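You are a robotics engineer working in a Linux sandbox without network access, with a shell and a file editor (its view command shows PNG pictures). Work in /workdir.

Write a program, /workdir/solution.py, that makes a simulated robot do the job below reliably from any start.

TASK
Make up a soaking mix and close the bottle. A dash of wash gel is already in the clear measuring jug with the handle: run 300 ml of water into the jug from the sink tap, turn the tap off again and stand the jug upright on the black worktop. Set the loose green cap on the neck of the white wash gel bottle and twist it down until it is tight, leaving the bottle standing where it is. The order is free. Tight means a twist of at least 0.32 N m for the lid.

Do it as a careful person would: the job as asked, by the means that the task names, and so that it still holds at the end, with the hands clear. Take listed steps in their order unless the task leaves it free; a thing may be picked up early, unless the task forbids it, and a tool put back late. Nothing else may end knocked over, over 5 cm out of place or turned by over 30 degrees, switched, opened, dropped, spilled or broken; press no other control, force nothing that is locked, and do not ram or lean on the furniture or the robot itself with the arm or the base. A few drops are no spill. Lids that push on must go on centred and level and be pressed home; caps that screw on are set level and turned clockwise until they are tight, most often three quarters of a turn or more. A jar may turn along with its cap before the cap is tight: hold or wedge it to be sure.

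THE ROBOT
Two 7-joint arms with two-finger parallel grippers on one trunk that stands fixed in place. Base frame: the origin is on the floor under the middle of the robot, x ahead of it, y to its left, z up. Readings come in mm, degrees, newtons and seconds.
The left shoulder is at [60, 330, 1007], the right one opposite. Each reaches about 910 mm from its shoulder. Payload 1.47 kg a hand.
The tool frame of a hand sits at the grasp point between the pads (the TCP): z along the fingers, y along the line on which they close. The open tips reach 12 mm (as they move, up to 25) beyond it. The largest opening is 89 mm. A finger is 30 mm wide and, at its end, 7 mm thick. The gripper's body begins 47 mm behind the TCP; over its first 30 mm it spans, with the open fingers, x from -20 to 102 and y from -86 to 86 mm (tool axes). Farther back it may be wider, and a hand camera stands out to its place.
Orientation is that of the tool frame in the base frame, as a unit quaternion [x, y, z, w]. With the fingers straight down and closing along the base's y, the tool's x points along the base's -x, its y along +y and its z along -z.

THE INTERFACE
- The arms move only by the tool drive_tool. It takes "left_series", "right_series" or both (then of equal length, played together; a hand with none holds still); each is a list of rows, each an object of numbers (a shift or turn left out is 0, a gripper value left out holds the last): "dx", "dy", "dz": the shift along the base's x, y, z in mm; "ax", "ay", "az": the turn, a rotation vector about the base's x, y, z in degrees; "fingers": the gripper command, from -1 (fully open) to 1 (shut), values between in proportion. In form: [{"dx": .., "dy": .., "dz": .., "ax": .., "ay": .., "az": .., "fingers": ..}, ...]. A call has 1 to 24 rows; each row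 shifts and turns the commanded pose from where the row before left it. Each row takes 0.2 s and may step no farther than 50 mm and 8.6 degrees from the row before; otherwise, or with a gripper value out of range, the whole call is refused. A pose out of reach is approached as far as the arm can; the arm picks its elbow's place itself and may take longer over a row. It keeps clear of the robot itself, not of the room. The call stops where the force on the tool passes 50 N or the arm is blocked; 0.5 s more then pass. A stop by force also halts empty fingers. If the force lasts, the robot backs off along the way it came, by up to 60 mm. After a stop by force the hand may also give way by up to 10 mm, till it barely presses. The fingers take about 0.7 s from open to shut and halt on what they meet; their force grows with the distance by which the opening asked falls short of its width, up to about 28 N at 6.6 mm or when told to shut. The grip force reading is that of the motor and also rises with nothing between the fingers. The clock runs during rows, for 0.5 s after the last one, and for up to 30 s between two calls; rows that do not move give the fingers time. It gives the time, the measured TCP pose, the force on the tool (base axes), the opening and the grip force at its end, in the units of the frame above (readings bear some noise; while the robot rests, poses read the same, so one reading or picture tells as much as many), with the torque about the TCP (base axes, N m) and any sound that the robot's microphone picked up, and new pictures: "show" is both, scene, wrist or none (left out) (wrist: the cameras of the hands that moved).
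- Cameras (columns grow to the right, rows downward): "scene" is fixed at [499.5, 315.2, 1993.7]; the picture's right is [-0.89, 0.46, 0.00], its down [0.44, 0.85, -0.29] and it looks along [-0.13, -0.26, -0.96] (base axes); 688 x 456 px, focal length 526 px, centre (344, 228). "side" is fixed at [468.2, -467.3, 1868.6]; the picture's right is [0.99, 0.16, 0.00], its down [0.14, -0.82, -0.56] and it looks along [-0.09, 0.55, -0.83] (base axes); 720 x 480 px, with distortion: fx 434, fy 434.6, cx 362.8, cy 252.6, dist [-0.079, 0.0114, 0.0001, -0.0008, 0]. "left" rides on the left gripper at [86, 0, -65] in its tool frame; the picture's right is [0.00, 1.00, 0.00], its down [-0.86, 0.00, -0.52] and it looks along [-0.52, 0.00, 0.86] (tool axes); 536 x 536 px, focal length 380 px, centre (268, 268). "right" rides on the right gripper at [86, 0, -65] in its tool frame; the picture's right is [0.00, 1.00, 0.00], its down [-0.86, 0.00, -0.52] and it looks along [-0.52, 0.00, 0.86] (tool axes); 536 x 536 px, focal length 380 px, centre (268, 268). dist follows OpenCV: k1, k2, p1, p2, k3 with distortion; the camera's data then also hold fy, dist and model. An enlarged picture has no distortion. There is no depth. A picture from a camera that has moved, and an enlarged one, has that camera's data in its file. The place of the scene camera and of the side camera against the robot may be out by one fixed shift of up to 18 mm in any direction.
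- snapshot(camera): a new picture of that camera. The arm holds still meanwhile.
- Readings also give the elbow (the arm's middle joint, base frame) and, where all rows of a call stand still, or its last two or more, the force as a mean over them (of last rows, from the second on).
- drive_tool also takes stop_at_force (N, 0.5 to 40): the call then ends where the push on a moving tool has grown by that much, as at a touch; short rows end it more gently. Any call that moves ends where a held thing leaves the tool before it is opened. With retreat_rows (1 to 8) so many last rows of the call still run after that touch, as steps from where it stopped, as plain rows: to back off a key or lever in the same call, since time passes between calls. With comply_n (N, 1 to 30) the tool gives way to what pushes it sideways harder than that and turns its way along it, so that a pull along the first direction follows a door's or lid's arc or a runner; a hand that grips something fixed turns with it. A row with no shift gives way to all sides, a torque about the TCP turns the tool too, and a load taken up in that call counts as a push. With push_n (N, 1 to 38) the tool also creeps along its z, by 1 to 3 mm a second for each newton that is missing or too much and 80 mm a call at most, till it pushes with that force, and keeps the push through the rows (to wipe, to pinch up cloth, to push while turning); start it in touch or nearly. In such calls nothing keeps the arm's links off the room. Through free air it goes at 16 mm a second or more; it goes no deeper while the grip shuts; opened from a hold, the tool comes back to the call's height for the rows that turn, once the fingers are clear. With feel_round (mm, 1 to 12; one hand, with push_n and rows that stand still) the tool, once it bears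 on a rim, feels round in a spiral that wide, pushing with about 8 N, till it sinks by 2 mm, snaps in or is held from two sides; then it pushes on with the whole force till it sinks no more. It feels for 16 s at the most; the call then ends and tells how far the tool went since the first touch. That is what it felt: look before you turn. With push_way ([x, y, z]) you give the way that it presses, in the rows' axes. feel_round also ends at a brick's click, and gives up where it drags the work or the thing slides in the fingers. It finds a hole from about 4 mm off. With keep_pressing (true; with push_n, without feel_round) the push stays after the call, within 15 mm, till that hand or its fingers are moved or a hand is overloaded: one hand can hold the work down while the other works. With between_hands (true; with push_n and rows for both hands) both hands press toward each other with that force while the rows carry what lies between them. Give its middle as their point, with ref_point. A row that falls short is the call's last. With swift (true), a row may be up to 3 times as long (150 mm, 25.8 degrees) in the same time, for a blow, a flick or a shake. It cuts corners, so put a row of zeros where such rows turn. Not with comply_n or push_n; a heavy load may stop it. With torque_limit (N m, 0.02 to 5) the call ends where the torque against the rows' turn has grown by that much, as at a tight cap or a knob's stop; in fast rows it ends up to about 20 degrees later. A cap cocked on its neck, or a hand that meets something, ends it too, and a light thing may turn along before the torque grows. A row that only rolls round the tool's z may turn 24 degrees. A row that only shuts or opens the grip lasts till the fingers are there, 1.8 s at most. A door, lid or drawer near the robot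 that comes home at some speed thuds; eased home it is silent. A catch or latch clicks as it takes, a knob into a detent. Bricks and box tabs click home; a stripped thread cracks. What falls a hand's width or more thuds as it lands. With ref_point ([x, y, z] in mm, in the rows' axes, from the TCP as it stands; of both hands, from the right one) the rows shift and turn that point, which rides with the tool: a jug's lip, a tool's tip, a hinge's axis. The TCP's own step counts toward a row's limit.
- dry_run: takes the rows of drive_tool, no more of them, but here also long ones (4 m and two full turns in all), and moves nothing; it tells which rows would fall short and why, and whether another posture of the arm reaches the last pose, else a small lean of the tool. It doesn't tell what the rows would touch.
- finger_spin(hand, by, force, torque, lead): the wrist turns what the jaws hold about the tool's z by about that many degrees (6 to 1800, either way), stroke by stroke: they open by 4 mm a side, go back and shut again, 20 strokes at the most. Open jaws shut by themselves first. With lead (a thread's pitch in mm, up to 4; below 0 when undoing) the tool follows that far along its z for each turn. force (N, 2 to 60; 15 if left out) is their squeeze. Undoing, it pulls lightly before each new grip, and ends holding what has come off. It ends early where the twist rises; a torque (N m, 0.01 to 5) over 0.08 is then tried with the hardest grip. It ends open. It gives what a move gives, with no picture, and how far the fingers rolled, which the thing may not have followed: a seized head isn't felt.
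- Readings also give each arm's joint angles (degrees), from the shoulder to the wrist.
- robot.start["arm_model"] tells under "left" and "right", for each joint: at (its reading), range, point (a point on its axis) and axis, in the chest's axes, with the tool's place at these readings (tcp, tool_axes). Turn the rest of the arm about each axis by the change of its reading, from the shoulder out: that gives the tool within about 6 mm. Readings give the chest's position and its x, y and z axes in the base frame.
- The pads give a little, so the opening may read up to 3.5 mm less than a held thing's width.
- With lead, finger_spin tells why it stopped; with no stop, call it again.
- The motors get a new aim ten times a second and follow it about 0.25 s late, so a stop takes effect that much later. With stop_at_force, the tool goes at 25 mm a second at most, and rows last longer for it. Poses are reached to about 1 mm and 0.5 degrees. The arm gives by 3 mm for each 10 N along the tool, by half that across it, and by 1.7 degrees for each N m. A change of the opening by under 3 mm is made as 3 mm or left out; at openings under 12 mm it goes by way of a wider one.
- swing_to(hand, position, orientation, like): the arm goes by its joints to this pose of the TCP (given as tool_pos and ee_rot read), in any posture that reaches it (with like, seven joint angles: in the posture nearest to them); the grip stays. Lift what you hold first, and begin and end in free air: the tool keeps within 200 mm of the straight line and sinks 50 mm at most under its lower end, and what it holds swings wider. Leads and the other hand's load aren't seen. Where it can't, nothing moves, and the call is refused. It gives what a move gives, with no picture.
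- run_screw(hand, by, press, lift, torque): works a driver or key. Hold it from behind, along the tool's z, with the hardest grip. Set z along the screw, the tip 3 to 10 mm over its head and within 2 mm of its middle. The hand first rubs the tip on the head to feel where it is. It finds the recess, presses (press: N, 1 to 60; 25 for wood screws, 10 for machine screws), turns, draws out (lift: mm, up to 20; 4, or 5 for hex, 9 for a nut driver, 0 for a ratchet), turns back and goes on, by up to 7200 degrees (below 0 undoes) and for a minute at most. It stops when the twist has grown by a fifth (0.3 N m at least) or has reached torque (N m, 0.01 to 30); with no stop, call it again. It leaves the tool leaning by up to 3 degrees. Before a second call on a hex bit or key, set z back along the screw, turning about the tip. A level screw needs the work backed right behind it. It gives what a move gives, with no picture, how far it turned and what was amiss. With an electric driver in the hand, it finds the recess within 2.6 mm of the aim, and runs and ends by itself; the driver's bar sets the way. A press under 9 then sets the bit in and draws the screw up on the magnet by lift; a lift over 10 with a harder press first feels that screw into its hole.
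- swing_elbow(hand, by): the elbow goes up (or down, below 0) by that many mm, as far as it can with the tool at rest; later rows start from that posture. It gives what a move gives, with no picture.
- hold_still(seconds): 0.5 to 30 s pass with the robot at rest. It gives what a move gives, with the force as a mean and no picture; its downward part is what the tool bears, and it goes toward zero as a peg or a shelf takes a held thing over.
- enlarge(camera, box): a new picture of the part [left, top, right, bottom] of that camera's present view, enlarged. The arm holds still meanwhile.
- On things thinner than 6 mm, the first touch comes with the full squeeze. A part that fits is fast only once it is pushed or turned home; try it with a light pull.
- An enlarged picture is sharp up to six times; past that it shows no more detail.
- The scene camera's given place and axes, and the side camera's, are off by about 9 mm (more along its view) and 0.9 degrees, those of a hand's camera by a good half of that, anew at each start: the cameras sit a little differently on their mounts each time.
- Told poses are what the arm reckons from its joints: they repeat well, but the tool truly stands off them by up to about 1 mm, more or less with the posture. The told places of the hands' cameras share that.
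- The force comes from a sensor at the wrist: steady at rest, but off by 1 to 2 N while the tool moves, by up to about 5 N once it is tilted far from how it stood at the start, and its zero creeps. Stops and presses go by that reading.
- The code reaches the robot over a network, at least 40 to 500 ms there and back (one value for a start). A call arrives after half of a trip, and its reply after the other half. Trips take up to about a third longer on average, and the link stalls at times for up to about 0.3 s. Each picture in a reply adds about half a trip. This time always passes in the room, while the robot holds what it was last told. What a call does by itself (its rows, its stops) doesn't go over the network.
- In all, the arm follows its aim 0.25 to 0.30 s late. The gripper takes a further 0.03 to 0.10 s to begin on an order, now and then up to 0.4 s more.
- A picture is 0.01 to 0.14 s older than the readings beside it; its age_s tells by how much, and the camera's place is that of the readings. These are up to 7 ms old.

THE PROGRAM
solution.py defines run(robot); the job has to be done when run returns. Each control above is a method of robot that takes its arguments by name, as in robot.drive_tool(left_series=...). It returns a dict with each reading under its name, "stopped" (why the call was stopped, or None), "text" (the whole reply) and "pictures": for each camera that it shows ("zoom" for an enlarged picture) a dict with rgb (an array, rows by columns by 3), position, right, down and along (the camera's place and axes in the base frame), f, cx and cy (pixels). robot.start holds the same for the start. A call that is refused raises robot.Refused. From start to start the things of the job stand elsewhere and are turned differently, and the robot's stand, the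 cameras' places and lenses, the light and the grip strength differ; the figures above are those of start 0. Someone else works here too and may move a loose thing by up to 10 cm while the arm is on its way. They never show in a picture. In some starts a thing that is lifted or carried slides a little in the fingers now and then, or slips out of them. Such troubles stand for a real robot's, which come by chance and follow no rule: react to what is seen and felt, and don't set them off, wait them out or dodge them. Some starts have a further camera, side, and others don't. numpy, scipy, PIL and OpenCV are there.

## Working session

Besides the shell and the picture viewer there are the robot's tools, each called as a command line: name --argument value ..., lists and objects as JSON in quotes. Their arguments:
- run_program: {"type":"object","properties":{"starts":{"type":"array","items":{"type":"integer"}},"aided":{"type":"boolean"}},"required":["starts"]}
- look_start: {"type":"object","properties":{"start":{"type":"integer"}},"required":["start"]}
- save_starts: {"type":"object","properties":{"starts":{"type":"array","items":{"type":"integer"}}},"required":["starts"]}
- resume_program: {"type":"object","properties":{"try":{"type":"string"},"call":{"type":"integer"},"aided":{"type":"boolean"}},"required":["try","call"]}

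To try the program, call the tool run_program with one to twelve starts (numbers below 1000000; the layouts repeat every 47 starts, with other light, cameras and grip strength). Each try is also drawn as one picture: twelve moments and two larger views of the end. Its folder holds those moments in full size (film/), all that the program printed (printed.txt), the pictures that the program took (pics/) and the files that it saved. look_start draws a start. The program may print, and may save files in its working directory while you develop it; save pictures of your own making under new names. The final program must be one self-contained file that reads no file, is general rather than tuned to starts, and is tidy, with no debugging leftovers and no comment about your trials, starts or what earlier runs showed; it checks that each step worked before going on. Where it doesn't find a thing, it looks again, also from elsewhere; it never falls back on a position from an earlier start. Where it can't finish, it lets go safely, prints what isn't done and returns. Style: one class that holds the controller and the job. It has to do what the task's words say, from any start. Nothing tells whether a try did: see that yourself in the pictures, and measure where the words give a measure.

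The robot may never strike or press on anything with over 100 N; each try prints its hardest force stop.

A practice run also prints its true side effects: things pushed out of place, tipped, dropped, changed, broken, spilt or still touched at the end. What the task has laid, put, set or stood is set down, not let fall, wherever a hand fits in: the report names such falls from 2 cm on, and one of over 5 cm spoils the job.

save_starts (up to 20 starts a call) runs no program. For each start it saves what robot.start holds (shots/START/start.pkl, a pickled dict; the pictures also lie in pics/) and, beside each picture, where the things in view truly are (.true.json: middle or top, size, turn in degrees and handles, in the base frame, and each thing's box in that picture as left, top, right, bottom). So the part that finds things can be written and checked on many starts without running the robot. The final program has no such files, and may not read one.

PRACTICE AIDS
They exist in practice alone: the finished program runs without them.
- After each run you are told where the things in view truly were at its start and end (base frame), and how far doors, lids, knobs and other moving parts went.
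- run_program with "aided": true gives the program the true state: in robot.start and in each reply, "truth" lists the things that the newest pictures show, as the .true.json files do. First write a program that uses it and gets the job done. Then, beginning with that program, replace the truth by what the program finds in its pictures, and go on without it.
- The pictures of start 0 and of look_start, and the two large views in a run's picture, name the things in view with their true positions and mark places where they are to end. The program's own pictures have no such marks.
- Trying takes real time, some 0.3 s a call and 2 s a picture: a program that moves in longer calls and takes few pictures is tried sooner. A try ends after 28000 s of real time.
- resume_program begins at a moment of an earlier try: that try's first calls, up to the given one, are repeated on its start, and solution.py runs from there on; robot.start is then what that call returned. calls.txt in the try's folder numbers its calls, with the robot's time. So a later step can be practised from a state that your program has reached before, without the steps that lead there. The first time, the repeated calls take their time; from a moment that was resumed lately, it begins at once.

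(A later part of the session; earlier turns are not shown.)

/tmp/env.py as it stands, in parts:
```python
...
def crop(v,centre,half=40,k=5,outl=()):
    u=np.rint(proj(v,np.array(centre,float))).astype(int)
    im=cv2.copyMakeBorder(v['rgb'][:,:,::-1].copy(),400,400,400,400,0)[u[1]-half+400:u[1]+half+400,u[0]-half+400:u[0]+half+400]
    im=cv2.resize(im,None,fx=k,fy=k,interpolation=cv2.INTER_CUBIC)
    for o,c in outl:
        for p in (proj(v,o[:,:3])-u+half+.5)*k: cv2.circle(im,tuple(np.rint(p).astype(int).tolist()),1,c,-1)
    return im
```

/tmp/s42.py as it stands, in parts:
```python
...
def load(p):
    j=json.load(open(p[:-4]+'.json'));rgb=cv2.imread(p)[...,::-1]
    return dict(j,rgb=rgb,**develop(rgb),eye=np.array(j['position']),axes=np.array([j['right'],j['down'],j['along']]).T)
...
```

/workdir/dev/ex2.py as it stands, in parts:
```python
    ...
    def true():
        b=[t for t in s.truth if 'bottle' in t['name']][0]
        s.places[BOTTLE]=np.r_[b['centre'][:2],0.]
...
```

run_program --starts '[723484,704203,849371,246602,975522,386157,205825,506402,208737,723492,676707,602220]'

```text
start 723484: the program ran to its end; ended at 337 s after 175 calls; force stops 0; side effects: none; picture: runs/050_start723484/film.png
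truly, at the start (base frame, mm): measuring jug middle [393.0, 68.0, 985.0], turned 90.0 degrees; black worktop top [630.0, 650.0, 920.0], turned -90.0 degrees; wash gel bottle middle [472.0, 211.0, 1019.0], turned -148.0 degrees; dosing cup middle [618.0, 200.0, 955.0], turned -90.0 degrees
truly, at the end (base frame, mm): measuring jug middle [767.0, 148.0, 985.0], turned 124.0 degrees; black worktop top [630.0, 650.0, 920.0], turned -90.0 degrees; wash gel bottle middle [470.0, 211.0, 1019.0], turned -148.0 degrees; lid middle [470.0, 211.0, 1114.0], turned -10.0 degrees; sink tap middle [774.0, -283.0, 997.0], turned to -0.0 degrees (shut 0.0, open 50.0)
truly, parts that move: sink tap turns from 0 (shut) to 50 (open) degrees: -0 at the start, -0 to 0.3 on the way, -0 at the end
Water in the jug: 300 ml. Twist on the cap: 0.48 N m.

start 704203: the program ran to its end; ended at 329 s after 172 calls; force stops 0; side effects: none; picture: runs/050_start704203/film.png
truly, at the start (base frame, mm): measuring jug middle [519.0, 112.0, 985.0], turned -168.0 degrees; black worktop top [630.0, 650.0, 920.0], turned -90.0 degrees; wash gel bottle middle [578.0, 263.0, 1019.0], turned 19.0 degrees; lid middle [570.0, 350.0, 928.0], turned -90.0 degrees
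truly, at the end (base frame, mm): measuring jug middle [633.0, 140.0, 985.0], turned 163.0 degrees; black worktop top [630.0, 650.0, 920.0], turned -90.0 degrees; wash gel bottle middle [578.0, 264.0, 1019.0], turned 19.0 degrees; lid middle [578.0, 264.0, 1114.0], turned 41.0 degrees; sink tap middle [774.0, -283.0, 997.0], turned to -0.0 degrees (shut 0.0, open 50.0)
truly, parts that move: sink tap turns from 0 (shut) to 50 (open) degrees: -0 at the start, -0 to -0 on the way, -0 at the end
Water in the jug: 297 ml. Twist on the cap: 0.47 N m.

start 849371: the program ran to its end; ended at 308 s after 163 calls; force stops 0; side effects: none; picture: runs/050_start849371/film.png
truly, at the start (base frame, mm): measuring jug middle [484.0, 93.0, 985.0], turned -177.0 degrees; black worktop top [630.0, 700.0, 920.0], turned -90.0 degrees; wash gel bottle middle [392.0, 369.0, 1019.0], turned -11.0 degrees
truly, at the end (base frame, mm): measuring jug middle [758.0, 187.0, 985.0], turned 170.0 degrees; black worktop top [630.0, 700.0, 920.0], turned -90.0 degrees; wash gel bottle middle [392.0, 368.0, 1019.0], turned -11.0 degrees; lid middle [392.0, 368.0, 1114.0], turned 6.0 degrees; sink tap middle [774.0, -233.0, 997.0], turned to -0.0 degrees (shut 0.0, open 50.0); dosing cup middle [604.0, 250.0, 955.0], turned -90.0 degrees
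truly, parts that move: sink tap turns from 0 (shut) to 50 (open) degrees: -0 at the start, -0 to 0.1 on the way, -0 at the end
Water in the jug: 300 ml. Twist on the cap: 0.46 N m.

start 246602: the program ran to its end; ended at 345 s after 171 calls; force stops 0; side effects: none; picture: runs/050_start246602/film.png
truly, at the start (base frame, mm): measuring jug middle [484.0, 123.0, 985.0], turned 87.0 degrees; wash gel bottle middle [494.0, 332.0, 1019.0], turned 120.0 degrees
truly, at the end (base frame, mm): measuring jug middle [758.0, 201.0, 985.0], turned 123.0 degrees; wash gel bottle middle [493.0, 333.0, 1019.0], turned 120.0 degrees; lid middle [493.0, 333.0, 1114.0], turned 92.0 degrees; sink tap middle [774.0, -233.0, 997.0], turned to -0.0 degrees (shut 0.0, open 50.0)
truly, parts that move: sink tap turns from 0 (shut) to 50 (open) degrees: -0 at the start, -0 to 0.1 on the way, -0 at the end; tumble dryer programme dial turns from -144 (shut) to 144 (open) degrees: 0 at the start, 0 to 0 on the way, 0 at the end
Water in the jug: 299 ml. Twist on the cap: 0.49 N m.

start 975522: the program ran to its end; ended at 284 s after 173 calls; force stops 0; side effects: none; picture: runs/050_start975522/film.png
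truly, at the start (base frame, mm): measuring jug middle [364.0, 66.0, 985.0], turned 7.0 degrees; black worktop top [580.0, 650.0, 920.0], turned -90.0 degrees; wash gel bottle middle [472.0, 259.0, 1019.0], turned 114.0 degrees; lid middle [520.0, 350.0, 928.0], turned -90.0 degrees
truly, at the end (base frame, mm): measuring jug middle [736.0, 352.0, 985.0], turned 60.0 degrees; black worktop top [580.0, 650.0, 920.0], turned -90.0 degrees; wash gel bottle middle [470.0, 260.0, 1019.0], turned 115.0 degrees; lid middle [470.0, 260.0, 1114.0], turned 57.0 degrees; sink tap middle [724.0, -283.0, 997.0], turned to -0.0 degrees (shut 0.0, open 50.0); laundry soap bar middle [755.0, -385.0, 969.0], turned -95.0 degrees; navy iron cord middle [729.0, 54.0, 1609.0]
truly, parts that move: sink tap turns from 0 (shut) to 50 (open) degrees: -0 at the start, -0 to 0.3 on the way, -0 at the end
Water in the jug: 301 ml. Twist on the cap: 0.49 N m.

start 386157: the program ran to its end; ended at 298 s after 184 calls; force stops 0; side effects: none; picture: runs/050_start386157/film.png
truly, at the start (base frame, mm): measuring jug middle [494.0, 7.0, 985.0], turned -65.0 degrees; black worktop top [630.0, 600.0, 920.0], turned -90.0 degrees; wash gel bottle middle [520.0, 167.0, 1019.0], turned -59.0 degrees
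truly, at the end (base frame, mm): measuring jug middle [790.0, 77.0, 985.0], turned -18.0 degrees; black worktop top [630.0, 600.0, 920.0], turned -90.0 degrees; wash gel bottle middle [519.0, 167.0, 1019.0], turned -60.0 degrees; lid middle [519.0, 167.0, 1114.0], turned -11.0 degrees; sink tap middle [774.0, -333.0, 997.0], turned to -0.0 degrees (shut 0.0, open 50.0); navy iron cord middle [779.0, 4.0, 1609.0]
truly, parts that move: sink tap turns from 0 (shut) to 50 (open) degrees: -0 at the start, -0 to 0.1 on the way, -0 at the end
Water in the jug: 303 ml. Twist on the cap: 0.51 N m.

start 205825: the program ran to its end; ended at 402 s after 213 calls; force stops 0; side effects: none; picture: runs/050_start205825/film.png
truly, at the start (base frame, mm): measuring jug middle [639.0, 65.0, 985.0], turned -115.0 degrees; wash gel bottle middle [671.0, 341.0, 1019.0], turned 64.0 degrees
truly, at the end (base frame, mm): measuring jug middle [481.0, 500.0, 985.0], turned 12.0 degrees; wash gel bottle middle [673.0, 348.0, 1019.0], turned 68.0 degrees; lid middle [673.0, 348.0, 1114.0], turned -29.0 degrees; sink tap middle [774.0, -283.0, 997.0], turned to 0.0 degrees (shut 0.0, open 50.0)
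truly, parts that move: sink tap turns from 0 (shut) to 50 (open) degrees: -0 at the start, -0 to -0 on the way, 0 at the end
Water in the jug: 300 ml. Twist on the cap: 0.42 N m.

start 506402: the program ran to its end; ended at 327 s after 201 calls; force stops 0; side effects: none; picture: runs/050_start506402/film.png
truly, at the start (base frame, mm): measuring jug middle [632.0, 37.0, 985.0], turned -88.0 degrees; wash gel bottle middle [475.0, 187.0, 1019.0], turned -36.0 degrees
truly, at the end (base frame, mm): measuring jug middle [798.0, 334.0, 985.0], turned 2.0 degrees; wash gel bottle middle [475.0, 186.0, 1019.0], turned -36.0 degrees; lid middle [475.0, 186.0, 1114.0], turned -20.0 degrees; sink tap middle [774.0, -283.0, 997.0], turned to -0.0 degrees (shut 0.0, open 50.0)
truly, parts that move: sink tap turns from 0 (shut) to 50 (open) degrees: -0 at the start, -0 to 0.1 on the way, -0 at the end
Water in the jug: 301 ml. Twist on the cap: 0.45 N m.

start 208737: the program ran to its end; ended at 307 s after 173 calls; force stops 0; side effects: none; picture: runs/050_start208737/film.png
truly, at the start (base frame, mm): measuring jug middle [573.0, 5.0, 985.0], turned 120.0 degrees; black worktop top [630.0, 600.0, 920.0], turned -90.0 degrees; wash gel bottle middle [546.0, 389.0, 1019.0], turned 57.0 degrees
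truly, at the end (base frame, mm): measuring jug middle [524.0, 93.0, 985.0], turned 141.0 degrees; black worktop top [630.0, 600.0, 920.0], turned -90.0 degrees; wash gel bottle middle [546.0, 388.0, 1019.0], turned 57.0 degrees; lid middle [546.0, 388.0, 1114.0], turned -26.0 degrees; sink tap middle [774.0, -333.0, 997.0], turned to -0.0 degrees (shut 0.0, open 50.0); navy iron cord middle [779.0, 4.0, 1609.0]
truly, parts that move: sink tap turns from 0 (shut) to 50 (open) degrees: -0 at the start, -0 to -0 on the way, -0 at the end
Water in the jug: 304 ml. Twist on the cap: 0.50 N m.

start 723492: the program ran to its end; ended at 313 s after 182 calls; force stops 0; side effects: none; picture: runs/050_start723492/film.png
truly, at the start (base frame, mm): measuring jug middle [535.0, 134.0, 985.0], turned 105.0 degrees; wash gel bottle middle [670.0, 183.0, 1019.0], turned -127.0 degrees; lid middle [570.0, 400.0, 928.0], turned -90.0 degrees; tumble dryer power key middle [354.0, 223.0, 808.0], slid to -0.0 (shut 0.0, open 3.0)
truly, at the end (base frame, mm): measuring jug middle [444.0, 234.0, 985.0], turned 128.0 degrees; wash gel bottle middle [669.0, 184.0, 1019.0], turned -126.0 degrees; sink tap middle [774.0, -233.0, 997.0], turned to -0.0 degrees (shut 0.0, open 50.0); lid middle [669.0, 184.0, 1114.0], turned -13.0 degrees
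truly, parts that move: tumble dryer power key slides from 0 (shut) to 3 (open) mm: -0 at the start, -0 to -0 on the way, -0 at the end; sink tap turns from 0 (shut) to 50 (open) degrees: -0 at the start, -0 to -0 on the way, -0 at the end
Water in the jug: 299 ml. Twist on the cap: 0.49 N m.

start 676707: the program ran to its end; ended at 279 s after 170 calls; force stops 0; side effects: none; picture: runs/050_start676707/film.png
truly, at the start (base frame, mm): measuring jug middle [577.0, 69.0, 985.0], turned -10.0 degrees; black worktop top [630.0, 650.0, 920.0], turned -90.0 degrees; wash gel bottle middle [588.0, 476.0, 1019.0], turned 172.0 degrees
truly, at the end (base frame, mm): measuring jug middle [591.0, 139.0, 985.0], turned 19.0 degrees; black worktop top [630.0, 650.0, 920.0], turned -90.0 degrees; wash gel bottle middle [587.0, 478.0, 1019.0], turned 159.0 degrees; lid middle [587.0, 478.0, 1114.0], turned -3.0 degrees; sink tap middle [774.0, -283.0, 997.0], turned to -0.0 degrees (shut 0.0, open 50.0)
truly, parts that move: sink tap turns from 0 (shut) to 50 (open) degrees: -0 at the start, -0 to -0 on the way, -0 at the end; tumble dryer buzzer key slides from 0 (shut) to 3 (open) mm: -0 at the start, -0 to -0 on the way, -0 at the end; tumble dryer time key slides from 0 (shut) to 3 (open) mm: -0 at the start, -0 to -0 on the way, -0 at the end; tumble dryer level key slides from 0 (shut) to 3 (open) mm: -0 at the start, -0 to -0 on the way, -0 at the end; tumble dryer delay key slides from 0 (shut) to 3 (open) mm: -0 at the start, -0 to -0 on the way, -0 at the end; tumble dryer programme dial turns from -144 (shut) to 144 (open) degrees: 0 at the start, 0 to 0 on the way, 0 at the end
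Water in the jug: 300 ml. Twist on the cap: 0.37 N m.

start 602220: the program ran to its end; ended at 304 s after 175 calls; force stops 0; side effects: none; picture: runs/050_start602220/film.png
truly, at the start (base frame, mm): measuring jug middle [595.0, 75.0, 985.0], turned -20.0 degrees; wash gel bottle middle [445.0, 351.0, 1019.0], turned -108.0 degrees; tumble dryer power key middle [354.0, 223.0, 808.0], slid to -0.0 (shut 0.0, open 3.0); lid middle [570.0, 400.0, 928.0], turned -90.0 degrees; sink tap middle [774.0, -233.0, 997.0], turned to -0.0 degrees (shut 0.0, open 50.0)
truly, at the end (base frame, mm): measuring jug middle [549.0, 186.0, 985.0], turned 11.0 degrees; wash gel bottle middle [444.0, 350.0, 1019.0], turned -108.0 degrees; lid middle [444.0, 350.0, 1114.0], turned 4.0 degrees; sink tap middle [774.0, -233.0, 997.0], turned to -0.0 degrees (shut 0.0, open 50.0)
truly, parts that move: tumble dryer power key slides from 0 (shut) to 3 (open) mm: -0 at the start, -0 to -0 on the way, -0 at the end; sink tap turns from 0 (shut) to 50 (open) degrees: -0 at the start, -0 to 0.5 on the way, -0 at the end; tumble dryer buzzer key slides from 0 (shut) to 3 (open) mm: -0 at the start, -0 to -0 on the way, -0 at the end; tumble dryer time key slides from 0 (shut) to 3 (open) mm: -0 at the start, -0 to -0 on the way, -0 at the end; tumble dryer level key slides from 0 (shut) to 3 (open) mm: -0 at the start, -0 to -0 on the way, -0 at the end; tumble dryer delay key slides from 0 (shut) to 3 (open) mm: -0 at the start, -0 to -0 on the way, -0 at the end; tumble dryer programme dial turns from -144 (shut) to 144 (open) degrees: 0 at the start, 0 to 0 on the way, 0 at the end
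Water in the jug: 299 ml. Twist on the cap: 0.48 N m.
```

```bash
cd /workdir && ls runs/050_start723484 runs/050_start723484/film && ls runs/050_start723484/pics | tail -8 && python -c "
from PIL import Image
print(Image.open('runs/050_start723484/film.png').size)" && for d in runs/050_*; do echo $d; cat $d/printed.txt; done
```

```text
runs/050_start723484:
calls.txt
film
film.png
pics
printed.txt
solution.py

runs/050_start723484/film:
00_0s.png
01_25s.png
02_46s.png
03_63s.png
04_86s.png
05_110s.png
06_130s.png
07_166s.png
08_199s.png
09_238s.png
10_299s.png
11_337s.png
144_left.json
144_left.png
149_left.json
149_left.png
157_left.json
157_left.png
208_left.json
208_left.png
(1280, 1000)
runs/050_start205825
Water in the jug: 300 ml. Twist on the cap: 0.42 N m.
runs/050_start208737
Water in the jug: 304 ml. Twist on the cap: 0.50 N m.
runs/050_start246602
Water in the jug: 299 ml. Twist on the cap: 0.49 N m.
runs/050_start386157
Water in the jug: 303 ml. Twist on the cap: 0.51 N m.
runs/050_start506402
Water in the jug: 301 ml. Twist on the cap: 0.45 N m.
runs/050_start602220
Water in the jug: 299 ml. Twist on the cap: 0.48 N m.
runs/050_start676707
Water in the jug: 300 ml. Twist on the cap: 0.37 N m.
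runs/050_start704203
Water in the jug: 297 ml. Twist on the cap: 0.47 N m.
runs/050_start723484
Water in the jug: 300 ml. Twist on the cap: 0.48 N m.
runs/050_start723492
Water in the jug: 299 ml. Twist on the cap: 0.49 N m.
runs/050_start849371
Water in the jug: 300 ml. Twist on the cap: 0.46 N m.
runs/050_start975522
Water in the jug: 301 ml. Twist on the cap: 0.49 N m.
```

View /workdir/runs/050_start676707/film.png

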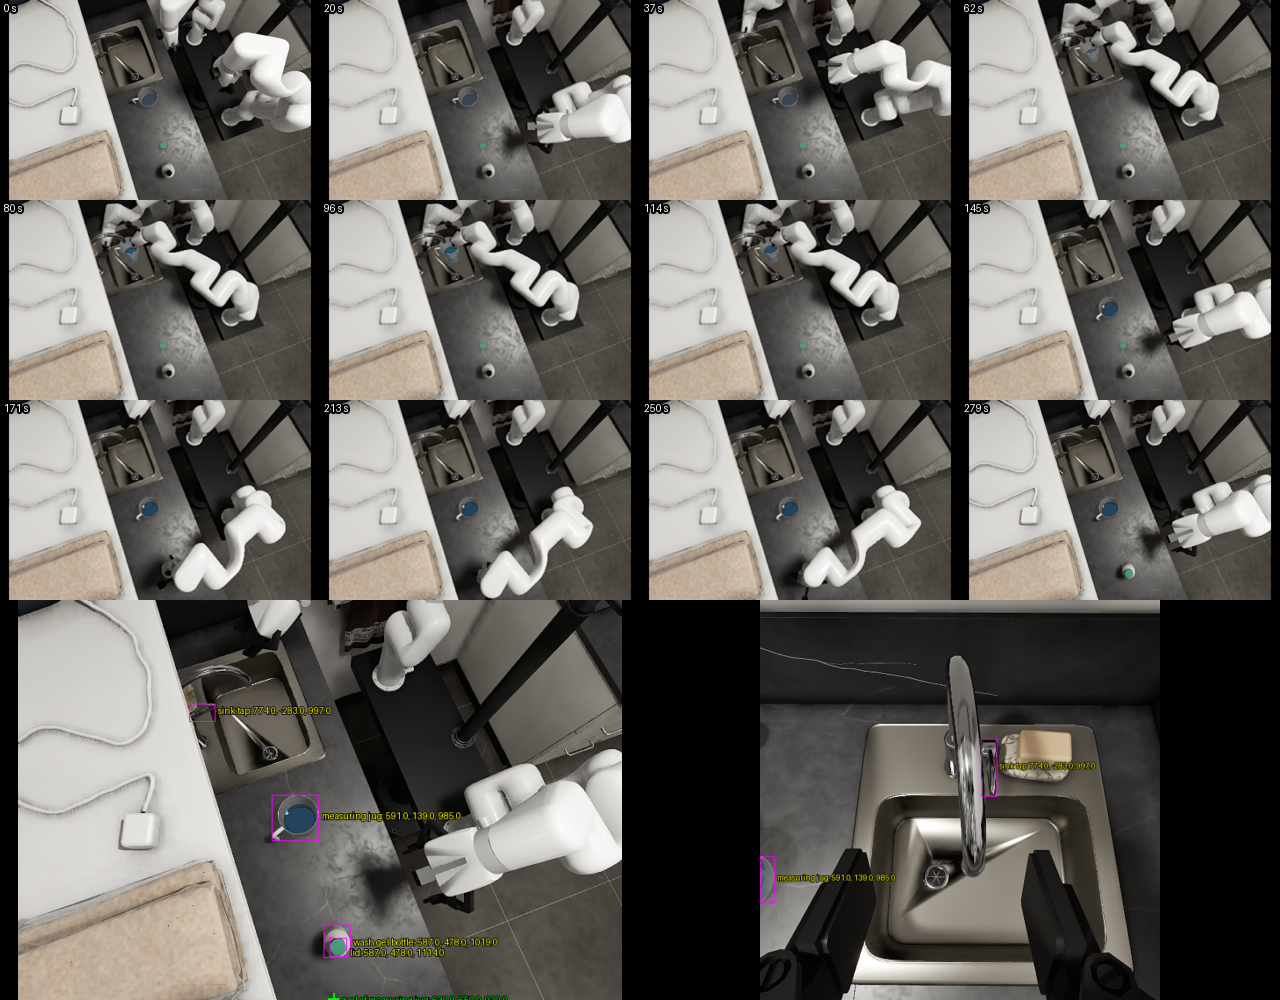

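```bash
cd /workdir && python - <<'E'
import glob, json
from PIL import Image, ImageDraw
ds=sorted(glob.glob('runs/050_*'))
W=Image.new('RGB',(4*470,3*470))
V=Image.new('RGB',(4*400,3*400))
for i,d in enumerate(ds):
    f=Image.open(d+'/film.png').crop((100,600,500,1000)).resize((470,470),Image.LANCZOS)
    ImageDraw.Draw(f).text((4,4),d[-6:],fill=(255,0,0))
    W.paste(f,(i%4*470,i//4*470))
    p=sorted(glob.glob(d+'/pics/*_left.png'))[-1]
    g=Image.open(p).convert('RGB').resize((400,400),Image.LANCZOS)
    ImageDraw.Draw(g).text((4,4),d[-6:],fill=(255,0,0))
    V.paste(g,(i%4*400,i//4*400))
W.save('/tmp/ends.png');V.save('/tmp/caps.png')
seen=set()
for p in glob.glob('shots/*/pics/*.true.json')+glob.glob('start0/pics/*.true.json'):
    t=json.load(open(p))
    items=t if isinstance(t,list) else t.get('things',t)
    for it in (items if isinstance(items,list) else [dict(v,name=k) for k,v in items.items() if isinstance(v,dict)]):
        if 'worktop' in str(it.get('name','')):
            s=json.dumps({k:v for k,v in it.items() if k not in('box',)})
            if s not in seen: seen.add(s);print(s)
E
```

```text
{"name": "black worktop", "top": [580.0, 700.0, 920.0], "size": [1240.0, 540.0], "yaw": -90.0}
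{"name": "black worktop", "top": [680.0, 650.0, 920.0], "size": [1240.0, 540.0], "yaw": -90.0}
{"name": "black worktop", "top": [630.0, 650.0, 920.0], "size": [1240.0, 540.0], "yaw": -90.0}
{"name": "black worktop", "top": [630.0, 600.0, 920.0], "size": [1240.0, 540.0], "yaw": -90.0}
{"name": "black worktop", "top": [580.0, 600.0, 920.0], "size": [1240.0, 540.0], "yaw": -90.0}
{"name": "black worktop", "top": [630.0, 700.0, 920.0], "size": [1240.0, 540.0], "yaw": -90.0}
{"name": "black worktop", "top": [580.0, 650.0, 920.0], "size": [1240.0, 540.0], "yaw": -90.0}
{"name": "black worktop", "top": [680.0, 600.0, 920.0], "size": [1240.0, 540.0], "yaw": -90.0}
```

View /tmp/ends.png

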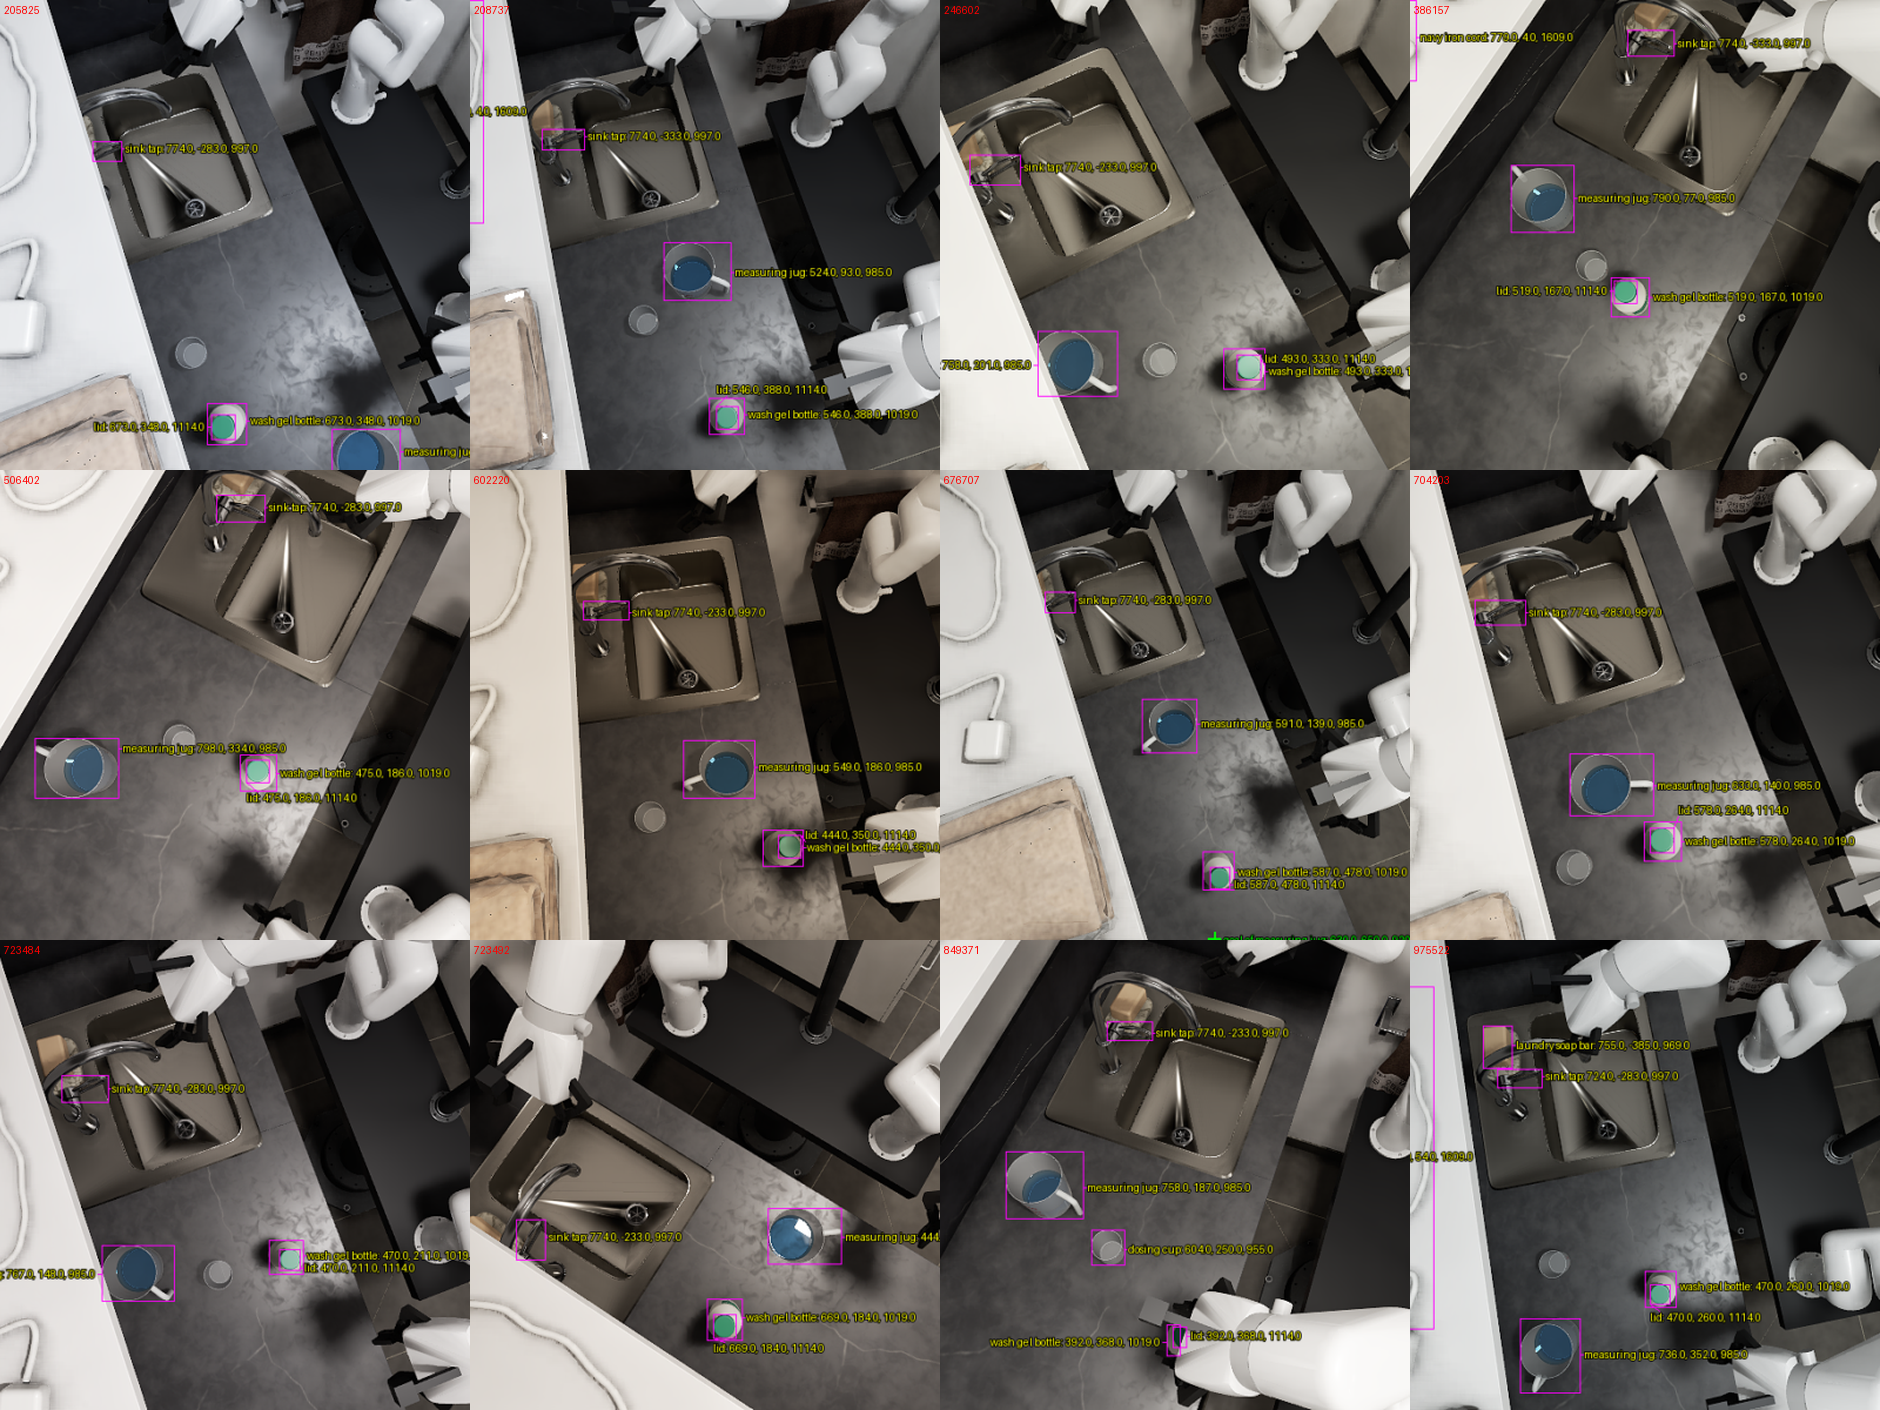

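View /tmp/caps.png

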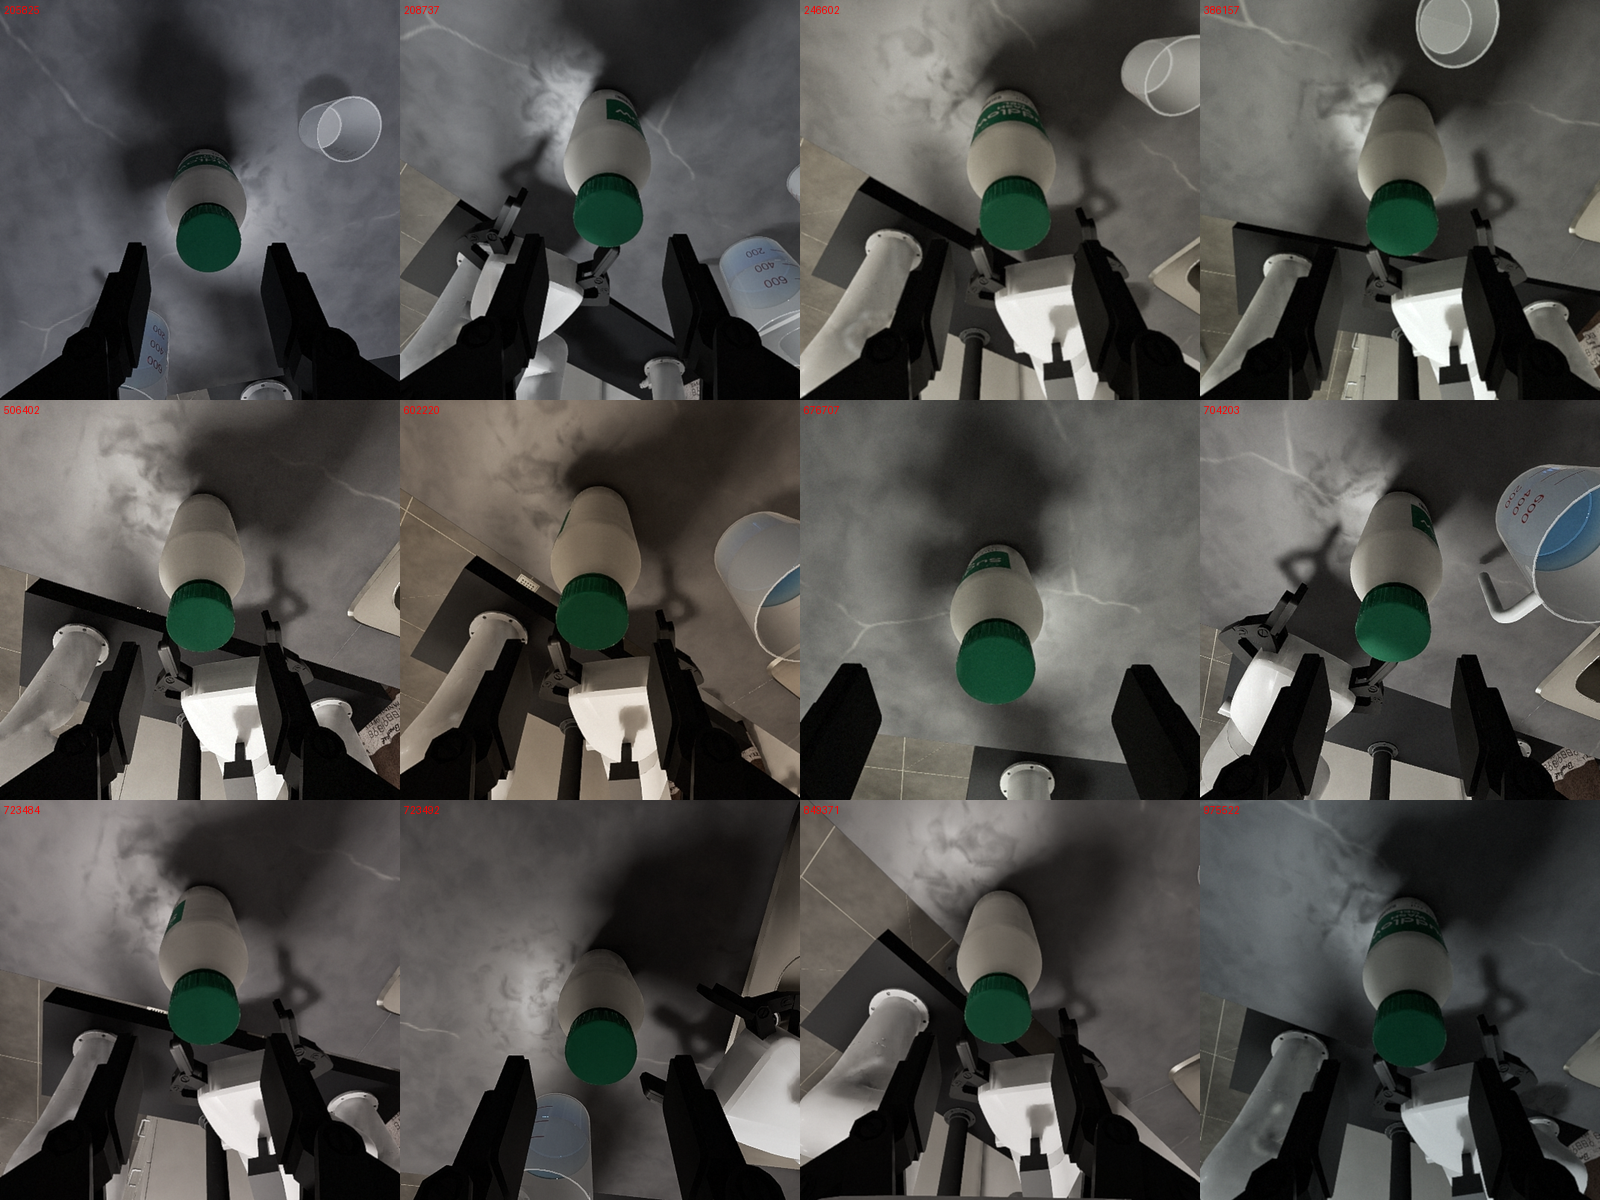

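look_start --start 125

```text
start 125: the simulator could not run this start; take another
```

run_program --starts '[137894,42091,559588,196689,611312,66449,839180,493345,199284,715752,848201,453005]'

```text
start 137894: the program ran to its end; ended at 285 s after 172 calls; force stops 0; side effects: none; picture: runs/052_start137894/film.png
truly, at the start (base frame, mm): measuring jug middle [600.0, -19.0, 985.0], turned -41.0 degrees; black worktop top [630.0, 600.0, 920.0], turned -90.0 degrees; wash gel bottle middle [614.0, 153.0, 1019.0], turned 69.0 degrees
truly, at the end (base frame, mm): measuring jug middle [801.0, 286.0, 985.0], turned 7.0 degrees; black worktop top [630.0, 600.0, 920.0], turned -90.0 degrees; wash gel bottle middle [613.0, 154.0, 1019.0], turned 69.0 degrees; lid middle [613.0, 154.0, 1114.0], turned -7.0 degrees; sink tap middle [774.0, -333.0, 997.0], turned to -0.0 degrees (shut 0.0, open 50.0); navy iron cord middle [779.0, 4.0, 1609.0]
truly, parts that move: sink tap turns from 0 (shut) to 50 (open) degrees: -0 at the start, -0 to -0 on the way, -0 at the end
Water in the jug: 301 ml. Twist on the cap: 0.48 N m.

start 42091: the program ran to its end; ended at 304 s after 176 calls; force stops 0; side effects: none; picture: runs/052_start42091/film.png
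truly, at the start (base frame, mm): measuring jug middle [636.0, 47.0, 985.0], turned -165.0 degrees; black worktop top [630.0, 650.0, 920.0], turned -90.0 degrees; wash gel bottle middle [477.0, 72.0, 1019.0], turned -83.0 degrees
truly, at the end (base frame, mm): measuring jug middle [750.0, 372.0, 985.0], turned -171.0 degrees; black worktop top [630.0, 650.0, 920.0], turned -90.0 degrees; wash gel bottle middle [476.0, 72.0, 1019.0], turned -85.0 degrees; lid middle [476.0, 72.0, 1114.0], turned 2.0 degrees; sink tap middle [774.0, -283.0, 997.0], turned to -0.0 degrees (shut 0.0, open 50.0)
truly, parts that move: sink tap turns from 0 (shut) to 50 (open) degrees: -0 at the start, -0 to 0.2 on the way, -0 at the end
Water in the jug: 302 ml. Twist on the cap: 0.45 N m.

start 559588: the program ran to its end; ended at 317 s after 173 calls; force stops 0; side effects: none; picture: runs/052_start559588/film.png
truly, at the start (base frame, mm): measuring jug middle [610.0, 103.0, 985.0], turned -96.0 degrees; wash gel bottle middle [699.0, 413.0, 1019.0], turned 37.0 degrees; tumble dryer power key middle [354.0, 223.0, 808.0], slid to -0.0 (shut 0.0, open 3.0); lid middle [570.0, 400.0, 928.0], turned -90.0 degrees
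truly, at the end (base frame, mm): measuring jug middle [471.0, 554.0, 985.0], turned 29.0 degrees; wash gel bottle middle [699.0, 414.0, 1019.0], turned 22.0 degrees; lid middle [699.0, 414.0, 1114.0], turned -34.0 degrees; sink tap middle [774.0, -233.0, 997.0], turned to 0.0 degrees (shut 0.0, open 50.0)
truly, parts that move: tumble dryer power key slides from 0 (shut) to 3 (open) mm: -0 at the start, -0 to -0 on the way, -0 at the end; sink tap turns from 0 (shut) to 50 (open) degrees: -0 at the start, -0 to 0.4 on the way, 0 at the end
Water in the jug: 301 ml. Twist on the cap: 0.39 N m.

start 196689: the program ran to its end; ended at 357 s after 183 calls; force stops 0; side effects: none; picture: runs/052_start196689/film.png
truly, at the start (base frame, mm): measuring jug middle [733.0, 72.0, 985.0], turned -90.0 degrees; black worktop top [630.0, 700.0, 920.0], turned -90.0 degrees; wash gel bottle middle [486.0, 198.0, 1019.0], turned -55.0 degrees
truly, at the end (base frame, mm): measuring jug middle [719.0, 177.0, 985.0], turned -12.0 degrees; black worktop top [630.0, 700.0, 920.0], turned -90.0 degrees; wash gel bottle middle [486.0, 199.0, 1019.0], turned -56.0 degrees; lid middle [486.0, 199.0, 1114.0], turned -18.0 degrees; sink tap middle [774.0, -233.0, 997.0], turned to -0.0 degrees (shut 0.0, open 50.0)
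truly, parts that move: sink tap turns from 0 (shut) to 50 (open) degrees: -0 at the start, -0 to 0.1 on the way, -0 at the end
Water in the jug: 304 ml. Twist on the cap: 0.55 N m.

start 611312: the program ran to its end; ended at 319 s after 178 calls; force stops 0; side effects: none; picture: runs/052_start611312/film.png
truly, at the start (base frame, mm): measuring jug middle [657.0, 56.0, 985.0], turned -150.0 degrees; wash gel bottle middle [596.0, 222.0, 1019.0], turned -81.0 degrees
truly, at the end (base frame, mm): measuring jug middle [727.0, 137.0, 985.0], turned 165.0 degrees; wash gel bottle middle [594.0, 222.0, 1019.0], turned -81.0 degrees; lid middle [594.0, 222.0, 1114.0], turned -11.0 degrees; sink tap middle [824.0, -283.0, 997.0], turned to -0.0 degrees (shut 0.0, open 50.0)
truly, parts that move: sink tap turns from 0 (shut) to 50 (open) degrees: -0 at the start, -0 to -0 on the way, -0 at the end; tumble dryer programme dial turns from -144 (shut) to 144 (open) degrees: 0 at the start, 0 to 0 on the way, 0 at the end; tumble dryer delay key slides from 0 (shut) to 3 (open) mm: -0 at the start, -0 to -0 on the way, -0 at the end; tumble dryer level key slides from 0 (shut) to 3 (open) mm: -0 at the start, -0 to -0 on the way, -0 at the end; tumble dryer time key slides from 0 (shut) to 3 (open) mm: -0 at the start, -0 to -0 on the way, -0 at the end; tumble dryer buzzer key slides from 0 (shut) to 3 (open) mm: -0 at the start, -0 to -0 on the way, -0 at the end
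Water in the jug: 301 ml. Twist on the cap: 0.44 N m.

start 66449: the program ran to its end; ended at 306 s after 179 calls; force stops 0; side effects: none; picture: runs/052_start66449/film.png
truly, at the start (base frame, mm): measuring jug middle [517.0, 41.0, 985.0], turned -149.0 degrees; black worktop top [630.0, 650.0, 920.0], turned -90.0 degrees; wash gel bottle middle [786.0, 433.0, 1019.0], turned -66.0 degrees
truly, at the end (base frame, mm): measuring jug middle [728.0, 118.0, 985.0], turned -118.0 degrees; black worktop top [630.0, 650.0, 920.0], turned -90.0 degrees; wash gel bottle middle [787.0, 439.0, 1019.0], turned -93.0 degrees; sink tap middle [774.0, -283.0, 997.0], turned to -0.0 degrees (shut 0.0, open 50.0)
truly, parts that move: sink tap turns from 0 (shut) to 50 (open) degrees: -0 at the start, -0 to 0.2 on the way, -0 at the end
Water in the jug: 298 ml. Twist on the cap: 0.41 N m.

start 839180: the program ran to its end; ended at 354 s after 216 calls; force stops 0; side effects: none; picture: runs/052_start839180/film.png
truly, at the start (base frame, mm): measuring jug middle [853.0, 34.0, 985.0], turned 146.0 degrees; black worktop top [630.0, 650.0, 920.0], turned -90.0 degrees; wash gel bottle middle [481.0, 178.0, 1019.0], turned -54.0 degrees; lid middle [570.0, 350.0, 928.0], turned -90.0 degrees
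truly, at the end (base frame, mm): measuring jug middle [640.0, 135.0, 985.0], turned 163.0 degrees; black worktop top [630.0, 650.0, 920.0], turned -90.0 degrees; wash gel bottle middle [480.0, 179.0, 1019.0], turned -54.0 degrees; lid middle [480.0, 179.0, 1114.0], turned -22.0 degrees; sink tap middle [774.0, -283.0, 997.0], turned to -0.0 degrees (shut 0.0, open 50.0)
truly, parts that move: sink tap turns from 0 (shut) to 50 (open) degrees: -0 at the start, -0 to -0 on the way, -0 at the end
Water in the jug: 298 ml. Twist on the cap: 0.50 N m.

start 493345: the program ran to its end; ended at 316 s after 181 calls; force stops 0; side effects: none; picture: runs/052_start493345/film.png
truly, at the start (base frame, mm): measuring jug middle [814.0, 89.0, 985.0], turned -10.0 degrees; black worktop top [680.0, 650.0, 920.0], turned -90.0 degrees; wash gel bottle middle [550.0, 180.0, 1019.0], turned 30.0 degrees
truly, at the end (base frame, mm): measuring jug middle [761.0, 143.0, 985.0], turned 34.0 degrees; black worktop top [680.0, 650.0, 920.0], turned -90.0 degrees; wash gel bottle middle [550.0, 180.0, 1019.0], turned 29.0 degrees; lid middle [550.0, 180.0, 1114.0], turned -10.0 degrees; sink tap middle [824.0, -283.0, 997.0], turned to -0.0 degrees (shut 0.0, open 50.0)
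truly, parts that move: sink tap turns from 0 (shut) to 50 (open) degrees: -0 at the start, -0 to 0.5 on the way, -0 at the end
Water in the jug: 296 ml. Twist on the cap: 0.45 N m.

start 199284: the program ran to its end; ended at 268 s after 168 calls; force stops 0; side effects: none; picture: runs/052_start199284/film.png
truly, at the start (base frame, mm): measuring jug middle [579.0, 36.0, 985.0], turned 37.0 degrees; black worktop top [680.0, 600.0, 920.0], turned -90.0 degrees; wash gel bottle middle [508.0, 296.0, 1019.0], turned -175.0 degrees; lid middle [620.0, 300.0, 928.0], turned -90.0 degrees; tumble dryer power key middle [404.0, 123.0, 808.0], slid to -0.0 (shut 0.0, open 3.0)
truly, at the end (base frame, mm): measuring jug middle [596.0, 100.0, 985.0], turned 61.0 degrees; black worktop top [680.0, 600.0, 920.0], turned -90.0 degrees; wash gel bottle middle [505.0, 296.0, 1019.0], turned -175.0 degrees; lid middle [505.0, 296.0, 1114.0], turned 23.0 degrees; sink tap middle [824.0, -333.0, 997.0], turned to -0.0 degrees (shut 0.0, open 50.0)
truly, parts that move: tumble dryer power key slides from 0 (shut) to 3 (open) mm: -0 at the start, -0 to -0 on the way, -0 at the end; sink tap turns from 0 (shut) to 50 (open) degrees: -0 at the start, -0 to -0 on the way, -0 at the end; tumble dryer start key slides from 0 (shut) to 3 (open) mm: -0 at the start, -0 to -0 on the way, -0 at the end; tumble dryer buzzer key slides from 0 (shut) to 3 (open) mm: -0 at the start, -0 to -0 on the way, -0 at the end; tumble dryer time key slides from 0 (shut) to 3 (open) mm: -0 at the start, -0 to -0 on the way, -0 at the end; tumble dryer level key slides from 0 (shut) to 3 (open) mm: -0 at the start, -0 to -0 on the way, -0 at the end; tumble dryer delay key slides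 from 0 (shut) to 3 (open) mm: -0 at the start, -0 to -0 on the way, -0 at the end; tumble dryer programme dial turns from -144 (shut) to 144 (open) degrees: 0 at the start, 0 to 0 on the way, 0 at the end
Water in the jug: 299 ml. Twist on the cap: 0.45 N m.

start 715752: the program ran to its end; ended at 330 s after 173 calls; force stops 0; side effects: none; picture: runs/052_start715752/film.png
truly, at the start (base frame, mm): measuring jug middle [602.0, 91.0, 985.0], turned -23.0 degrees; wash gel bottle middle [729.0, 351.0, 1019.0], turned -100.0 degrees; lid middle [570.0, 400.0, 928.0], turned -90.0 degrees; sink tap middle [774.0, -233.0, 997.0], turned to -0.0 degrees (shut 0.0, open 50.0)
truly, at the end (base frame, mm): measuring jug middle [473.0, 310.0, 985.0], turned 21.0 degrees; wash gel bottle middle [732.0, 356.0, 1019.0], turned -113.0 degrees; sink tap middle [774.0, -233.0, 997.0], turned to -0.0 degrees (shut 0.0, open 50.0); lid middle [732.0, 356.0, 1114.0], turned 97.0 degrees
truly, parts that move: sink tap turns from 0 (shut) to 50 (open) degrees: -0 at the start, -0 to 0.1 on the way, -0 at the end
Water in the jug: 301 ml. Twist on the cap: 0.40 N m.

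start 848201: the program ran to its end; ended at 288 s after 175 calls; force stops 0; side effects: none; picture: runs/052_start848201/film.png
truly, at the start (base frame, mm): measuring jug middle [473.0, 27.0, 985.0], turned 3.0 degrees; wash gel bottle middle [723.0, 250.0, 1019.0], turned -37.0 degrees
truly, at the end (base frame, mm): measuring jug middle [473.0, 229.0, 985.0], turned 38.0 degrees; wash gel bottle middle [723.0, 251.0, 1019.0], turned -36.0 degrees; sink tap middle [774.0, -283.0, 997.0], turned to -0.0 degrees (shut 0.0, open 50.0); lid middle [723.0, 251.0, 1114.0], turned 45.0 degrees
truly, parts that move: sink tap turns from 0 (shut) to 50 (open) degrees: -0 at the start, -0 to 0.7 on the way, -0 at the end; tumble dryer time key slides from 0 (shut) to 3 (open) mm: -0 at the start, -0 to -0 on the way, -0 at the end; tumble dryer level key slides from 0 (shut) to 3 (open) mm: -0 at the start, -0 to -0 on the way, -0 at the end; tumble dryer delay key slides from 0 (shut) to 3 (open) mm: -0 at the start, -0 to -0 on the way, -0 at the end; tumble dryer programme dial turns from -144 (shut) to 144 (open) degrees: 0 at the start, 0 to 0 on the way, 0 at the end
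Water in the jug: 303 ml. Twist on the cap: 0.45 N m.

start 453005: the program ran to its end; ended at 275 s after 169 calls; force stops 0; side effects: none; picture: runs/052_start453005/film.png
truly, at the start (base frame, mm): measuring jug middle [385.0, -4.0, 985.0], turned 175.0 degrees; black worktop top [580.0, 600.0, 920.0], turned -90.0 degrees; wash gel bottle middle [491.0, 144.0, 1019.0], turned 153.0 degrees
truly, at the end (base frame, mm): measuring jug middle [708.0, 268.0, 985.0], turned -133.0 degrees; black worktop top [580.0, 600.0, 920.0], turned -90.0 degrees; wash gel bottle middle [490.0, 145.0, 1019.0], turned 152.0 degrees; lid middle [490.0, 145.0, 1114.0], turned -11.0 degrees; sink tap middle [724.0, -333.0, 997.0], turned to -0.0 degrees (shut 0.0, open 50.0); navy iron cord middle [729.0, 4.0, 1609.0]; navy dry iron dial middle [743.0, -248.0, 1722.0], turned to 0.0 degrees (shut 0.0, open 210.0)
truly, parts that move: sink tap turns from 0 (shut) to 50 (open) degrees: -0 at the start, -0 to 0.1 on the way, -0 at the end; navy dry iron dial turns from 0 (shut) to 210 (open) degrees: 0 at the start, 0 to 0 on the way, 0 at the end; tumble dryer programme dial turns from -144 (shut) to 144 (open) degrees: 0 at the start, 0 to 0 on the way, 0 at the end
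Water in the jug: 299 ml. Twist on the cap: 0.45 N m.
```

```bash
cd /workdir && python - <<'E'
import glob, json
from PIL import Image, ImageDraw
ds=sorted(glob.glob('runs/052_*'))
W=Image.new('RGB',(4*470,3*470))
V=Image.new('RGB',(4*400,3*400))
for i,d in enumerate(ds):
    f=Image.open(d+'/film.png').crop((100,600,500,1000)).resize((470,470),Image.LANCZOS)
    ImageDraw.Draw(f).text((4,4),d.split('start')[1],fill=(255,0,0))
    W.paste(f,(i%4*470,i//4*470))
    p=sorted(glob.glob(d+'/pics/*_left.png'))[-1]
    g=Image.open(p).convert('RGB').resize((400,400),Image.LANCZOS)
    ImageDraw.Draw(g).text((4,4),d.split('start')[1],fill=(255,0,0))
    V.paste(g,(i%4*400,i//4*400))
W.save('/tmp/ends2.png');V.save('/tmp/caps2.png')
E
cmp solution.py runs/052_start66449/solution.py && echo same; tail -25 runs/052_start66449/calls.txt | cut -c1-160
```

```text
same
155 265.4 s hold_still
156 265.5 s snapshot
157 269.4 s drive_tool
158 270.5 s hold_still
159 271.5 s drive_tool
160 272.5 s drive_tool
161 273.6 s drive_tool
162 274.6 s drive_tool
163 277.0 s drive_tool
164 278.0 s drive_tool
165 280.4 s drive_tool
166 283.0 s drive_tool
167 285.4 s drive_tool
168 287.8 s drive_tool
169 290.2 s drive_tool
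170 292.7 s drive_tool
171 295.1 s drive_tool
172 296.5 s drive_tool
173 297.6 s hold_still
174 298.4 s drive_tool
175 300.3 s drive_tool
176 301.3 s hold_still
177 301.4 s snapshot
178 304.7 s drive_tool
179 305.5 s drive_tool
```

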